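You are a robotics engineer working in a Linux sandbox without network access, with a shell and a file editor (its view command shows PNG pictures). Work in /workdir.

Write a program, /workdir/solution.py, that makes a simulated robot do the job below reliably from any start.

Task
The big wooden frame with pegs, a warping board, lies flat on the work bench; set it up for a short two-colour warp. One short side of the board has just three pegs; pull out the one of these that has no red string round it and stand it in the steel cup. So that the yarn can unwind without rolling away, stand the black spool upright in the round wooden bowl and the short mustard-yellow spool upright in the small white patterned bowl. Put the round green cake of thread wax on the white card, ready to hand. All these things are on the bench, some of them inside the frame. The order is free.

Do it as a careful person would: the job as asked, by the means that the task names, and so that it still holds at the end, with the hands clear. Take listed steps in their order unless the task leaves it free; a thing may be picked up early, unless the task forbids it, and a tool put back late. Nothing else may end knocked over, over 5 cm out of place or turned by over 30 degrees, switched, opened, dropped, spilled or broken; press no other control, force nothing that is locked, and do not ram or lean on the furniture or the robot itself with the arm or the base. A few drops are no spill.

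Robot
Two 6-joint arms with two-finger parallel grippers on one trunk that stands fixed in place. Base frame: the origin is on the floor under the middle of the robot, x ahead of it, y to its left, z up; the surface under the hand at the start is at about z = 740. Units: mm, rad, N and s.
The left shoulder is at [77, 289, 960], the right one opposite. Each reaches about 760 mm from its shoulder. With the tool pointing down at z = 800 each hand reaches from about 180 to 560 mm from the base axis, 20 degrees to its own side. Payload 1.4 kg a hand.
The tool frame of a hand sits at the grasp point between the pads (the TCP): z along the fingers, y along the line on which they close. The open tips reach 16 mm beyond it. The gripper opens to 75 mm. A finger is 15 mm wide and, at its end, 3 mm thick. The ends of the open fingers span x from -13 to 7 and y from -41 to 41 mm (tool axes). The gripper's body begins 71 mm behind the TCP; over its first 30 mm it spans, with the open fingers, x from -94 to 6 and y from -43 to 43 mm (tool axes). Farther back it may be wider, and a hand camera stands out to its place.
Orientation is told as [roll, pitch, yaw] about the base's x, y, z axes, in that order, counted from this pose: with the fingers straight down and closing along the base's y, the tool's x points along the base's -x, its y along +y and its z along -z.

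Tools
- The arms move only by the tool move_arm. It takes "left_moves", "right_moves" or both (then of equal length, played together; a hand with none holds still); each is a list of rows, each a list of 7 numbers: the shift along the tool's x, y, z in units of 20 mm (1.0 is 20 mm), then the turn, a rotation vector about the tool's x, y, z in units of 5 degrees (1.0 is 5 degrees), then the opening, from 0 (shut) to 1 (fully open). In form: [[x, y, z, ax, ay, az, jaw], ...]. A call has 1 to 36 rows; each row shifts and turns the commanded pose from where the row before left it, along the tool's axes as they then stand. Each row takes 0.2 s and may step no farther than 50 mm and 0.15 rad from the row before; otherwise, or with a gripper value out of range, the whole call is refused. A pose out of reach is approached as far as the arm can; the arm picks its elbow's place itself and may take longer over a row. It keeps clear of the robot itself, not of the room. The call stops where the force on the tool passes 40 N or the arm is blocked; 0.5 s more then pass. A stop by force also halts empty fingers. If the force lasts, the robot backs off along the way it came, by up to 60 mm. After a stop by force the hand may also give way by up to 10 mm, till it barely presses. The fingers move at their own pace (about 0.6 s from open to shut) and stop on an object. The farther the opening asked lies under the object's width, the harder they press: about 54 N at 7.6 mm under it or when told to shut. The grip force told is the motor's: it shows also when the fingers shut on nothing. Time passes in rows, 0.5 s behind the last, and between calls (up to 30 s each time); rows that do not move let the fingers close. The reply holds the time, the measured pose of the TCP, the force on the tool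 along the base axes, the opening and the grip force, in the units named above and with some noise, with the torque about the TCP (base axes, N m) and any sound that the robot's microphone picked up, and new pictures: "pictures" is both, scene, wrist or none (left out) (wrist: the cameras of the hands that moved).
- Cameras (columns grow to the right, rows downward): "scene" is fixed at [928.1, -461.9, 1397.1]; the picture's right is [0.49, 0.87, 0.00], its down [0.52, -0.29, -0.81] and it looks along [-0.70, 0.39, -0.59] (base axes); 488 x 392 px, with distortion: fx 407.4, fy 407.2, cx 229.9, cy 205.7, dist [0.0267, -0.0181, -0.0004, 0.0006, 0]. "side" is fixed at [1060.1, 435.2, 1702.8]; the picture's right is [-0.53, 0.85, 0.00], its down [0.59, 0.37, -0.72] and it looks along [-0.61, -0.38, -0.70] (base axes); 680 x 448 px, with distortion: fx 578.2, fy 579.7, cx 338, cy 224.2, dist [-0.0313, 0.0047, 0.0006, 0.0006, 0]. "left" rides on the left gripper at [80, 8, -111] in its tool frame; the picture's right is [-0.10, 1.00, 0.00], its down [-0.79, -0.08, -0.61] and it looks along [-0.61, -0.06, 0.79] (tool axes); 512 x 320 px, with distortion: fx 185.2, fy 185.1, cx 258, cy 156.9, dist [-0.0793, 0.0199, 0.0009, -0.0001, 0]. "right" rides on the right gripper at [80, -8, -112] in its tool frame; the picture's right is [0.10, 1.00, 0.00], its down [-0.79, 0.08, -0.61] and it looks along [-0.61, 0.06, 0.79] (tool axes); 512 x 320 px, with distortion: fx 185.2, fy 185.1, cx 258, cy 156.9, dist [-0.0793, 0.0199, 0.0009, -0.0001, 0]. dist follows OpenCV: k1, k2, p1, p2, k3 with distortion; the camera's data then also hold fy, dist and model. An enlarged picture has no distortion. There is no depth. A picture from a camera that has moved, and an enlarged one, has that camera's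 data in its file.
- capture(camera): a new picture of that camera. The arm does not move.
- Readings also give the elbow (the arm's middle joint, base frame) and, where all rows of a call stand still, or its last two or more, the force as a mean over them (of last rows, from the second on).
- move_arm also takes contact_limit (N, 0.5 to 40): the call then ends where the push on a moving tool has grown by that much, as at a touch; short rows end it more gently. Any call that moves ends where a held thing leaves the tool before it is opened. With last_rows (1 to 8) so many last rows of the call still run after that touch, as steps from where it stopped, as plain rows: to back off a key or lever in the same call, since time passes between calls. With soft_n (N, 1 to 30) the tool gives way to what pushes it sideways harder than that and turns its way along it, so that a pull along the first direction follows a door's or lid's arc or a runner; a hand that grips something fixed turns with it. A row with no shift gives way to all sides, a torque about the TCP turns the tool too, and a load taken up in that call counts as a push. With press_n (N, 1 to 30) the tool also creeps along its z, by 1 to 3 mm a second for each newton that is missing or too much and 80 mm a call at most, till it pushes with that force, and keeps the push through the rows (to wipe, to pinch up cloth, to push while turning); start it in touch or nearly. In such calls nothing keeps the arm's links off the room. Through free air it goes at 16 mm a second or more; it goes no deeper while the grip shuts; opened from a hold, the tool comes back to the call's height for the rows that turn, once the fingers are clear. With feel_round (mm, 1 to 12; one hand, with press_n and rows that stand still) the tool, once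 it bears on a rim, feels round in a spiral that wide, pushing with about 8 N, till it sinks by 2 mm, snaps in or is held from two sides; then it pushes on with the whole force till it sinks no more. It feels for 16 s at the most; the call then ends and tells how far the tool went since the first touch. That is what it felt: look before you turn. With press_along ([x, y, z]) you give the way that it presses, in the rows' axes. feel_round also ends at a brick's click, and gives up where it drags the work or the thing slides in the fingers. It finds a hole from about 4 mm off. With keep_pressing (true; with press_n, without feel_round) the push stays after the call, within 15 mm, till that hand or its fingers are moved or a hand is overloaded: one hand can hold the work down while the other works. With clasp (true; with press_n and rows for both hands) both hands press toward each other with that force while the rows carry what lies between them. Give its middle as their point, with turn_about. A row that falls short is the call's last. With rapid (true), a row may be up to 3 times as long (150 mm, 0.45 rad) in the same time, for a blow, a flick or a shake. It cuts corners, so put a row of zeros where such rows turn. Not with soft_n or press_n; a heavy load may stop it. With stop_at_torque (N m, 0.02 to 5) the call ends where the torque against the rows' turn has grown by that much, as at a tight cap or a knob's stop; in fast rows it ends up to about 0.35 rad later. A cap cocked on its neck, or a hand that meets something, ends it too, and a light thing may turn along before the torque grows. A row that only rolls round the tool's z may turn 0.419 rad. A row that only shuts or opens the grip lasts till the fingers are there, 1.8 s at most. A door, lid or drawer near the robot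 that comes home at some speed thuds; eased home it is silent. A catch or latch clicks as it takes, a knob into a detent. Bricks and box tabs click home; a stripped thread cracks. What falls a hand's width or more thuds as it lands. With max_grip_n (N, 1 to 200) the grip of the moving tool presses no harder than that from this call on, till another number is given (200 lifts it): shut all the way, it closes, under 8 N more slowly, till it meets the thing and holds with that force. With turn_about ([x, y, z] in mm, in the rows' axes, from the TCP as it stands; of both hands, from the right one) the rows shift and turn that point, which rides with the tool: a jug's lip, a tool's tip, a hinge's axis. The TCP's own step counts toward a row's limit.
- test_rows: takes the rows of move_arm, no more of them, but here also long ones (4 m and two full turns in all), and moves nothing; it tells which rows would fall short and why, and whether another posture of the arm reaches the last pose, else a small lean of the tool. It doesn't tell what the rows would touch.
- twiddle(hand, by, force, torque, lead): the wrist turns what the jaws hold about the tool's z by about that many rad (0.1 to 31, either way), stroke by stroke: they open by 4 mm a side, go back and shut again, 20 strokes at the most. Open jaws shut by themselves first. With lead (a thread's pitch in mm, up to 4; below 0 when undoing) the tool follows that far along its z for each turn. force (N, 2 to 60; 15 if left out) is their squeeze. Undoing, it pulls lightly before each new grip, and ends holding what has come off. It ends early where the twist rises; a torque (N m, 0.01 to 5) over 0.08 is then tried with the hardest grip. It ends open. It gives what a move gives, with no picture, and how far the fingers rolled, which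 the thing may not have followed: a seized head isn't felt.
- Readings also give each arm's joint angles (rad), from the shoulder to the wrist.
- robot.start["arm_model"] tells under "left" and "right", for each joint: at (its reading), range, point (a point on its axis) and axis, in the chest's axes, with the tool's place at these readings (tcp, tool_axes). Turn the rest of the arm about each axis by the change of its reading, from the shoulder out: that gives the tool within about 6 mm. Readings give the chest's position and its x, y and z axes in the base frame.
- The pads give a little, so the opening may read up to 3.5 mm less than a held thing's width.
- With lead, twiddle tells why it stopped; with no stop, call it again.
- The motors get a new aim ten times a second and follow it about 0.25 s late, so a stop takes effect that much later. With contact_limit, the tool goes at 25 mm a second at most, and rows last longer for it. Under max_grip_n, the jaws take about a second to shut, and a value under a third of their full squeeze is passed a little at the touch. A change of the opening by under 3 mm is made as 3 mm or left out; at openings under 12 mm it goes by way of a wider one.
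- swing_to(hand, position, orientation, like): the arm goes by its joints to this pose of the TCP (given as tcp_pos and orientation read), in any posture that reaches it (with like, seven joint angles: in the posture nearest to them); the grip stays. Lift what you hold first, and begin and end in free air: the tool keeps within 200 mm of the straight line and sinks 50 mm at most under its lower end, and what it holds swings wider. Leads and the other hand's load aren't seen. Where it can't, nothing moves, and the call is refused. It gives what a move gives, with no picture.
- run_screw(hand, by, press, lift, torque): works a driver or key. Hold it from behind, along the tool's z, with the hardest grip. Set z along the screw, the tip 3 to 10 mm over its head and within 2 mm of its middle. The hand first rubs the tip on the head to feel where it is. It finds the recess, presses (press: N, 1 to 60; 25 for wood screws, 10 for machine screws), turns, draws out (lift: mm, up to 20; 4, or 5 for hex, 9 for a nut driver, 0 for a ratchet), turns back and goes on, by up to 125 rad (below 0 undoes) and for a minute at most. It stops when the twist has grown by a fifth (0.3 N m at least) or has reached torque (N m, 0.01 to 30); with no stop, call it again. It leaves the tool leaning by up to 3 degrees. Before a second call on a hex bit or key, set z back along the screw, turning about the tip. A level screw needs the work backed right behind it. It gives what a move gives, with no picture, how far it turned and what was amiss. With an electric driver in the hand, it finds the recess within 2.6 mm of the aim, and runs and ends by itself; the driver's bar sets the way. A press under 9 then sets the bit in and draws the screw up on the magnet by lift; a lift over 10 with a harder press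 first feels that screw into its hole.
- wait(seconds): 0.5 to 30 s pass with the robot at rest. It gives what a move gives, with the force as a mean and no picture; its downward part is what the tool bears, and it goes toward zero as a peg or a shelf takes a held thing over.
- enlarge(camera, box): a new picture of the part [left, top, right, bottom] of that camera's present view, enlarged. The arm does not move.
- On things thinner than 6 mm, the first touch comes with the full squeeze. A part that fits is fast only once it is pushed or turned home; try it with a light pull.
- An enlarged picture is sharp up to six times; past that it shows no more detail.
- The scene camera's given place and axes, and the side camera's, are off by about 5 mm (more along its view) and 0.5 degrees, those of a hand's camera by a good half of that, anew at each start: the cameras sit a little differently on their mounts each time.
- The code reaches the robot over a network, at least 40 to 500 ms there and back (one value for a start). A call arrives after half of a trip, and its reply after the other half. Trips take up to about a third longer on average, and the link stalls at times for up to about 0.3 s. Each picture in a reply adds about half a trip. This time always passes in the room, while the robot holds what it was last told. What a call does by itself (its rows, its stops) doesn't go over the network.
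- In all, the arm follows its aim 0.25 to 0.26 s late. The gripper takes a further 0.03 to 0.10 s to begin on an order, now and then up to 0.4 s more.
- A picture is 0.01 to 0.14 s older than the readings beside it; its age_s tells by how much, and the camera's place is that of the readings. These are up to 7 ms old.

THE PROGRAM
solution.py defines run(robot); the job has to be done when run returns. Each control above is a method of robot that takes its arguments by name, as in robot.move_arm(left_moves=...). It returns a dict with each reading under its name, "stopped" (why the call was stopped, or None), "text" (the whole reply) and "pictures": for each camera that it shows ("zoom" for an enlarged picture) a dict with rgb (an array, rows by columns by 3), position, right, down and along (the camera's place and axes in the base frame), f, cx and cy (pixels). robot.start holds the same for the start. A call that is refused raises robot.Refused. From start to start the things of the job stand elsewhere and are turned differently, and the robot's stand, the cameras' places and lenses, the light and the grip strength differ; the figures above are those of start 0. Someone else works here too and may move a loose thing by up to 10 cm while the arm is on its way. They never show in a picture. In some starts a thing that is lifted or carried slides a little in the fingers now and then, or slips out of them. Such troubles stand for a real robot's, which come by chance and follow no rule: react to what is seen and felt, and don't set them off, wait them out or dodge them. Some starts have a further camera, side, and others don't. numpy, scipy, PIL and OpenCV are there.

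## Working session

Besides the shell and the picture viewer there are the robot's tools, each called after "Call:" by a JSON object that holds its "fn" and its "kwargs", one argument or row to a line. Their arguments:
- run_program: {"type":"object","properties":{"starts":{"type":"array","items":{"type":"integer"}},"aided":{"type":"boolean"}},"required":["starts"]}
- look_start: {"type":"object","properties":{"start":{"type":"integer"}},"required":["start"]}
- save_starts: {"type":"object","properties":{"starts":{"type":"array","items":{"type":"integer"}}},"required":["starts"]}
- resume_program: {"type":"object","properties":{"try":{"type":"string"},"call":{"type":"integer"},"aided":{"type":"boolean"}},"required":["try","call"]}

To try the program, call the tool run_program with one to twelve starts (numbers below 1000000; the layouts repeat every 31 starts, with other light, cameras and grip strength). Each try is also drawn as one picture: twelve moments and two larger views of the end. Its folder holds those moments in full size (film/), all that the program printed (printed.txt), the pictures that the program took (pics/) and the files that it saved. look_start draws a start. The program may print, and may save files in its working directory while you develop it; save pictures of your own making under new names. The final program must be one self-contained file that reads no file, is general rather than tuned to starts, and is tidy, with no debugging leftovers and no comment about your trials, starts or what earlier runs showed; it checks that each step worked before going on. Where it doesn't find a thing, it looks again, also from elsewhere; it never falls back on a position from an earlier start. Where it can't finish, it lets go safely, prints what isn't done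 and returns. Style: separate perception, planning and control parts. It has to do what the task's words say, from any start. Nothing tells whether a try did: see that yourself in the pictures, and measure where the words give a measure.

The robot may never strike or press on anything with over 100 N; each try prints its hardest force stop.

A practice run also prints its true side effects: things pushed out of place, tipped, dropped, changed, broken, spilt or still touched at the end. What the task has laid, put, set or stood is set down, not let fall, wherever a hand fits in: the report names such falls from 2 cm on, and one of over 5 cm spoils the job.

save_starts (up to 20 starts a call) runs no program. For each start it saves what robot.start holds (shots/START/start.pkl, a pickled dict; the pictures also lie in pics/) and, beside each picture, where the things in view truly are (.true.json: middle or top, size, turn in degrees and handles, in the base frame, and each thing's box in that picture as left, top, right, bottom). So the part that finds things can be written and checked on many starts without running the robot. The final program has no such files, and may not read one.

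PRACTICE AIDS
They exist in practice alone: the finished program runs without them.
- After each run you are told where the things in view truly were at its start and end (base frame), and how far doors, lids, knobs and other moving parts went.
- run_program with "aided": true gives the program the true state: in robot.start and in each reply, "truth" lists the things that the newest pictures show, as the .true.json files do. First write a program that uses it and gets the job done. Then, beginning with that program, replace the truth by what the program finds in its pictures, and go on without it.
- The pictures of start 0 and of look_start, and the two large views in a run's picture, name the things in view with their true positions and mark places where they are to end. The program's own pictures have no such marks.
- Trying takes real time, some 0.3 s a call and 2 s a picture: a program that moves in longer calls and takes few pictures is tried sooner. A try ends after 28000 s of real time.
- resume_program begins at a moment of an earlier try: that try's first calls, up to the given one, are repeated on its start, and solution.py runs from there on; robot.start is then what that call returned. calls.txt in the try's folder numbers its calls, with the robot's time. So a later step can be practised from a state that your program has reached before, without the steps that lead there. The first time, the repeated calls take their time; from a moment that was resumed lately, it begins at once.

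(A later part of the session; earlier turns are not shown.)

View /workdir/viz/a.png

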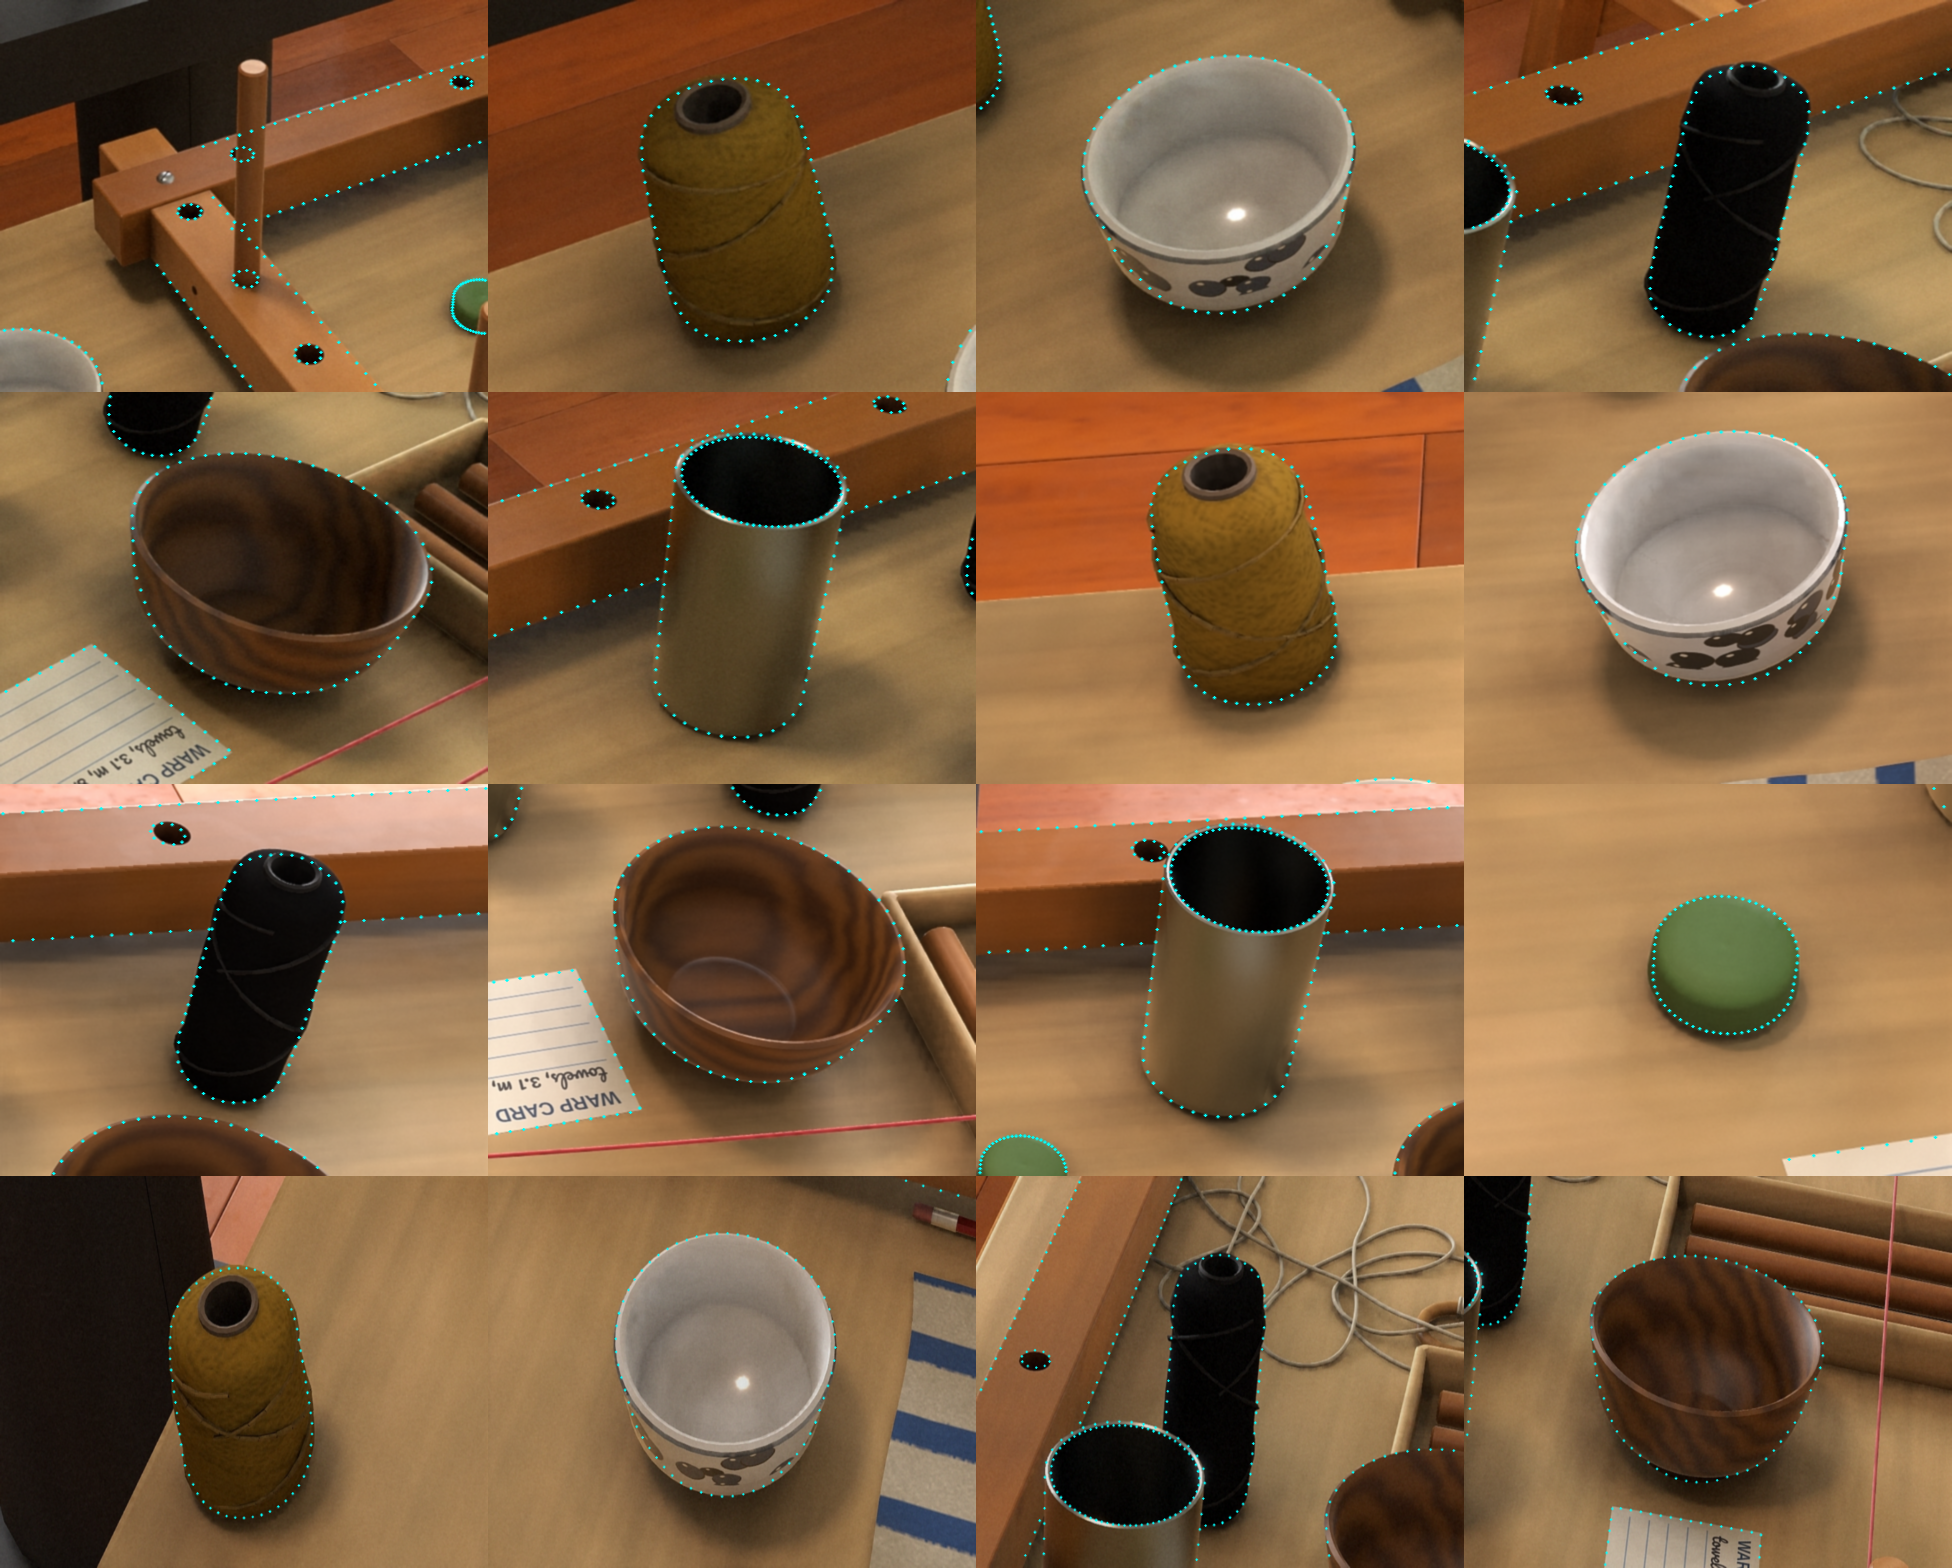

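```bash
cd /workdir; ls; ls parts dev runs; cat parts/0_head.py; cat parts/1_models.py
```

```text
dev
parts
pics
runs
shots
solution.py
start0
viz
dev:
board.npy
board.py
build.sh
calib.py
col.py
conv.py
core.py
data.py
kin.py
ortho.py
ov.py
poses.pkl
prog.py
sheet.py

parts:
0_head.py
1_models.py
2_view.py

runs:
003_start0
004_start24
"""Set up a warping board: idle peg into the cup, spools into their bowls, wax onto the card.

Perception fits shape models to the pictures; the wooden frame serves as the landmark that tells
where each camera, and so each hand, truly is.  Planning picks an arm, a grasp and a way that are
in reach and clear of everything known.  Control moves in short legs, looks after each one and
checks every step.  Units are mm, rad and N; poses are 4x4 matrices in the base frame.
"""
import itertools
from collections import namedtuple

import cv2
import numpy as np
from scipy.spatial.transform import Rotation

BENCH_Z = 740.0
UP = np.array([0.0, 0.0, 1.0])
SIDES = ("left", "right")
FULL_OPENING = 75.0


# ======================================================================================
# Geometry
# ======================================================================================

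def unit(v):
    return v / np.maximum(np.linalg.norm(v, axis=-1, keepdims=True), 1e-9)


def spin(vector):
    return Rotation.from_rotvec(vector).as_matrix()


def frame(rotation=np.eye(3), origin=(0, 0, 0)):
    pose = np.eye(4)
    pose[:3, :3], pose[:3, 3] = rotation, origin
    return pose


def inverse(pose):
    return frame(pose[:3, :3].T, -pose[:3, :3].T @ pose[:3, 3])


def to_world(pose, points):
    return np.asarray(points) @ pose[:3, :3].T + pose[:3, 3]


def to_local(pose, points):
    return (np.asarray(points) - pose[:3, 3]) @ pose[:3, :3]


def shifted(pose, shift):
    return frame(pose[:3, :3], pose[:3, 3] + shift)


def twisted(pose, twist, pivot=None):
    """The pose turned by twist[:3] about the pivot (its own origin by default), shifted by twist[3:]."""
    pivot = pose[:3, 3] if pivot is None else pivot
    turn = spin(twist[:3])
    return frame(turn, pivot - turn @ pivot + twist[3:]) @ pose


def twist_between(start, end):
    turn = Rotation.from_matrix(end[:3, :3] @ start[:3, :3].T).as_rotvec()
    return np.concatenate([turn, end[:3, 3] - start[:3, 3]])


def between(start, end, share):
    return twisted(start, share * twist_between(start, end))


def tool_axes(roll, pitch, yaw):
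    return Rotation.from_euler("xyz", [roll, pitch, yaw]).as_matrix() @ np.diag([-1.0, 1.0, -1.0])


def angle_from_up(direction):
    return np.arccos(np.clip(direction[2], -1, 1))


def grid(*axes):
    return np.stack(np.meshgrid(*axes, indexing="ij"), -1).reshape(-1, len(axes)).astype(float)


def ring(radius, height, count=24):
    angles = np.arange(count) * 2 * np.pi / count
    return np.column_stack([radius * np.cos(angles), radius * np.sin(angles), np.full(count, height)])


def across(direction):
    """Two unit vectors square to the direction(s) and to each other."""
    first = unit(np.cross(direction, [0.31, 0.95, 0.04]))
    return first, np.cross(direction, first)


# ======================================================================================
# Models of the things
# ======================================================================================

# Mean and spread of (log R/G, log B/G, log G), counted from the colour of the bench top.
COLOURS = {
    "beech": ((0.27, -0.25, -0.40), (0.07, 0.17, 0.50)),
    "hole": ((0.08, 0.10, -1.70), (0.25, 0.30, 0.50)),
    "mustard": ((0.11, -0.68, -0.80), (0.07, 0.18, 0.45)),
    "black": ((-0.18, 0.34, -2.10), (0.13, 0.15, 0.50)),
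    "green": ((-0.43, -0.15, -0.25), (0.09, 0.13, 0.50)),
    "white": ((-0.17, 0.29, 0.15), (0.06, 0.08, 0.45)),
    "walnut": ((0.13, 0.03, -1.00), (0.08, 0.13, 0.35)),
    "steel": ((-0.03, -0.04, -0.65), (0.06, 0.09, 0.35)),
    "finger": ((-0.22, 0.40, -1.10), (0.14, 0.18, 0.65)),
}

Outline = namedtuple("Outline", "colour points tangents outward")


class Shape:
    """A convex solid with its origin under its middle; a vessel also has a floor and a mouth."""

    def __init__(self, colour, vertices, floor=None, mouth_colour=None):
        self.colour, self.vertices = colour, np.array(vertices, float)
        self.floor, self.mouth_colour = floor, mouth_colour
        self.height = self.vertices[:, 2].max()
        self.radius = np.linalg.norm(self.vertices[:, :2], axis=1).max()
        self.mouth = self.vertices[self.vertices[:, 2] == self.height] * [0.945, 0.945, 1]


def turned(profile):
    """Vertices of a solid of revolution, from (radius, height) pairs."""
    return np.vstack([ring(radius, height, 36) for radius, height in profile])


SHAPES = {
    "peg": Shape("beech", turned([(7.4, 0), (7.4, 174), (6.2, 176)])),
    "cup": Shape("steel", turned([(30, 0), (33.5, 5), (34.5, 115)]), floor=4, mouth_colour="black"),
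    "black spool": Shape("black", turned([(14, 0), (18, 6), (21.5, 18), (20.5, 96), (17, 106), (10, 113)])),
    "mustard spool": Shape("mustard", turned([(16, 0), (21, 5), (23.5, 15), (21.5, 60), (17.5, 70), (10, 77)])),
    "wooden bowl": Shape("walnut", turned([(28, 0), (44, 16), (54, 36), (59, 59)]), floor=7),
    "white bowl": Shape("white", turned([(30, 0), (40, 10), (45, 28), (49.5, 56)]), floor=4),
    "wax": Shape("green", turned([(18, 0), (19.5, 2), (19, 13), (17, 16)])),
    "card": Shape("white", grid([-38, 38], [-63.5, 63.5], [0.3])),
}

# The frame, in its own axes: the origin is the first hole on top of the three-peg side, x runs
# along that side and y toward the other short side.  A rail is given by two opposite corners.
RAILS = np.array([
    [[-86, -20.2, -40], [494, 20.2, 0]],
    [[-86, 860, -40], [494, 900.4, 0]],
    [[-53.4, -42, -38.7], [-13.2, 923, 2]],
    [[430.6, -42, -38.7], [470.8, 923, 2]],
])
PEG_HOLES = grid(69.0 * np.arange(7), [0], [0])
OTHER_HOLES = grid([-33.3], 56 + 173.6 * np.arange(3), [2])
HOLE_RADIUS, HOLE_DEPTH = 7.3, 31.5
FRAME_AT_REST = frame(spin([-0.0240, -0.0107, 0]), [0, 0, BENCH_Z + 65.3])


def finger_vertices(opening, sign):
    """Corners of one wedge-shaped finger in the tool's axes."""
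    tip = grid([-13, 7], sign * (opening / 2 + np.array([0, 3.5])), [16])
    root = grid([-94, 7], sign * (opening / 2 + np.array([0, 27])), [-71])
    return np.vstack([tip, root])


def hand_spheres(opening):
    """Spheres (x, y, z, radius) in the tool's axes: those of the fingers, and those of the rest."""
    wedge = [(14, (-10, 4), 2), (2, (-14, 3), 3.5), (-14, (-24, -10, 2), 5.5),
             (-40, (-48, -24, -2), 9), (-66, (-84, -58, -32, -6), 13.5)]
    fingers = [(x, sign * (opening / 2 + r), z, r) for z, xs, r in wedge for x in xs for sign in (-1, 1)]
    body = [(x, y, -87, 16) for x in (-80, -44, -8) for y in (-32, 0, 32)]
    wrist = [(-44, 0, z, 32) for z in (-115, -150, -190)] + [(-100, 0, -166, 42), (-44, 0, -240, 48)]
    camera = [(x, 0, -122, 10) for x in (0, 20, 40, 60)] + [(86, 0, -119, 24)]
    return np.array(fingers, float), np.array(body + wrist + camera, float)


class Body:
    """A thing of known shape at an estimated pose."""

    def __init__(self, name, pose, shape=None):
        self.name, self.pose, self.shape = name, pose, shape or SHAPES[name]

    @property
    def foot(self):
        return self.pose[:3, 3]

    @property
    def axis(self):
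        return self.pose[:3, 2]

    @property
    def middle(self):
        return self.foot + self.axis * self.shape.height / 2

    pivot = middle

    def outlines(self, eye):
        found = [silhouette(self.shape.colour, to_world(self.pose, self.shape.vertices), eye)]
        mouth = to_world(self.pose, self.shape.mouth)
        if self.shape.mouth_colour and unit(eye - mouth[0]) @ self.axis > 0.15:
            found.append(silhouette(self.shape.mouth_colour, mouth, eye))
        return found

    def distance(self, points):
        """Signed distance of the points from the upright cylinder that encloses the thing."""
        local = to_local(self.pose, points)
        half = self.shape.height / 2
        return box_distance(np.stack([np.linalg.norm(local[..., :2], axis=-1) - self.shape.radius,
                                      np.abs(local[..., 2] - half) - half], -1))


class Board:
    """The wooden frame: four rails with holes."""

    def __init__(self, pose):
        self.pose = pose

    @property
    def pivot(self):
        return self.pose[:3, 3]

    def outlines(self, eye):
        eye, axes = to_local(self.pose, eye), np.eye(3)
        found = []
        for low, high in RAILS:
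            along = int(np.argmax(high - low))
            sideways, middle, half = axes[1 - along], (low + high) / 2, (high - low) / 2
            for out, up in itertools.product((sideways, -sideways), (UP, -UP)):
                corner = middle + (out + up) * (half - 0.4)
                if ((eye - corner) @ out > 0) != ((eye - corner) @ up > 0):
                    points = corner + np.outer(np.arange(80 - half[along], half[along] - 80, 9), axes[along])
                    count = (len(points), 1)
                    found.append(("beech", points, np.tile(axes[along], count), np.tile(out + up, count)))
        spokes = ring(1, 0, 10)
        for hole in np.vstack([PEG_HOLES, OTHER_HOLES]):
            if unit(eye - hole)[2] > 0.3:
                found.append(("hole", hole + HOLE_RADIUS * spokes, np.cross(UP, spokes), spokes))
        turn = self.pose[:3, :3].T
        merged = []
        for colour in {part[0] for part in found}:
            points, tangents, outward = (np.vstack([part[i] for part in found if part[0] == colour])
                                         for i in (1, 2, 3))
            merged.append(Outline(colour, to_world(self.pose, points), tangents @ turn, outward @ turn))
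        return merged

    def probes(self, eye):
        """Points that should look like the rails (weight 1) and points just beside them (weight -1)."""
        points = []
        for low, high in RAILS:
            along = np.eye(3)[np.argmax(high - low)]
            middles = (low + high) / 2 + np.outer(np.linspace(-0.38, 0.38, 24), along * (high - low))
            beside = unit(np.cross(along, middles - to_local(self.pose, eye)))
            half_width = 20 * np.abs(beside).sum(axis=1, keepdims=True)
            points.append(np.stack([middles + k * half_width * beside for k in (-1.5, -0.6, 0.6, 1.5)], 1))
        points = np.vstack(points).reshape(-1, 3)
        return to_world(self.pose, points), np.tile([-1, 1, 1, -1], len(points) // 4)

    def peg_pose(self, hole):
        return self.pose @ frame(origin=PEG_HOLES[hole] - HOLE_DEPTH * UP)

    def distance(self, points):
        local = to_local(self.pose, points)[..., None, :]
        return box_distance(np.maximum(RAILS[:, 0] - local, local - RAILS[:, 1])).min(-1)


def box_distance(beyond):
    return np.linalg.norm(np.maximum(beyond, 0), axis=-1) + np.minimum(beyond.max(-1), 0)


def silhouette(colour, vertices, eye, count=64):
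    """Evenly spaced points on the outline of a convex solid as it is seen from the eye."""
    middle = vertices.mean(0)
    sight = unit(middle - eye)
    rays = vertices - eye
    flat = rays @ np.column_stack(across(sight)) / np.maximum(rays @ sight, 5)[:, None]
    order = cv2.convexHull((1000 * flat).astype(np.float32), returnPoints=False).ravel()
    order = np.append(order, order[0])
    run = np.append(0, np.cumsum(np.linalg.norm(np.diff(flat[order], axis=0), axis=1)))
    at = (np.arange(count) + 0.5) * run[-1] / count
    piece = np.searchsorted(run, at) - 1
    start, end = vertices[order[piece]], vertices[order[piece + 1]]
    points = start + (end - start) * ((at - run[piece]) / np.diff(run)[piece])[:, None]
    return Outline(colour, points, unit(end - start), unit(points - middle))
```

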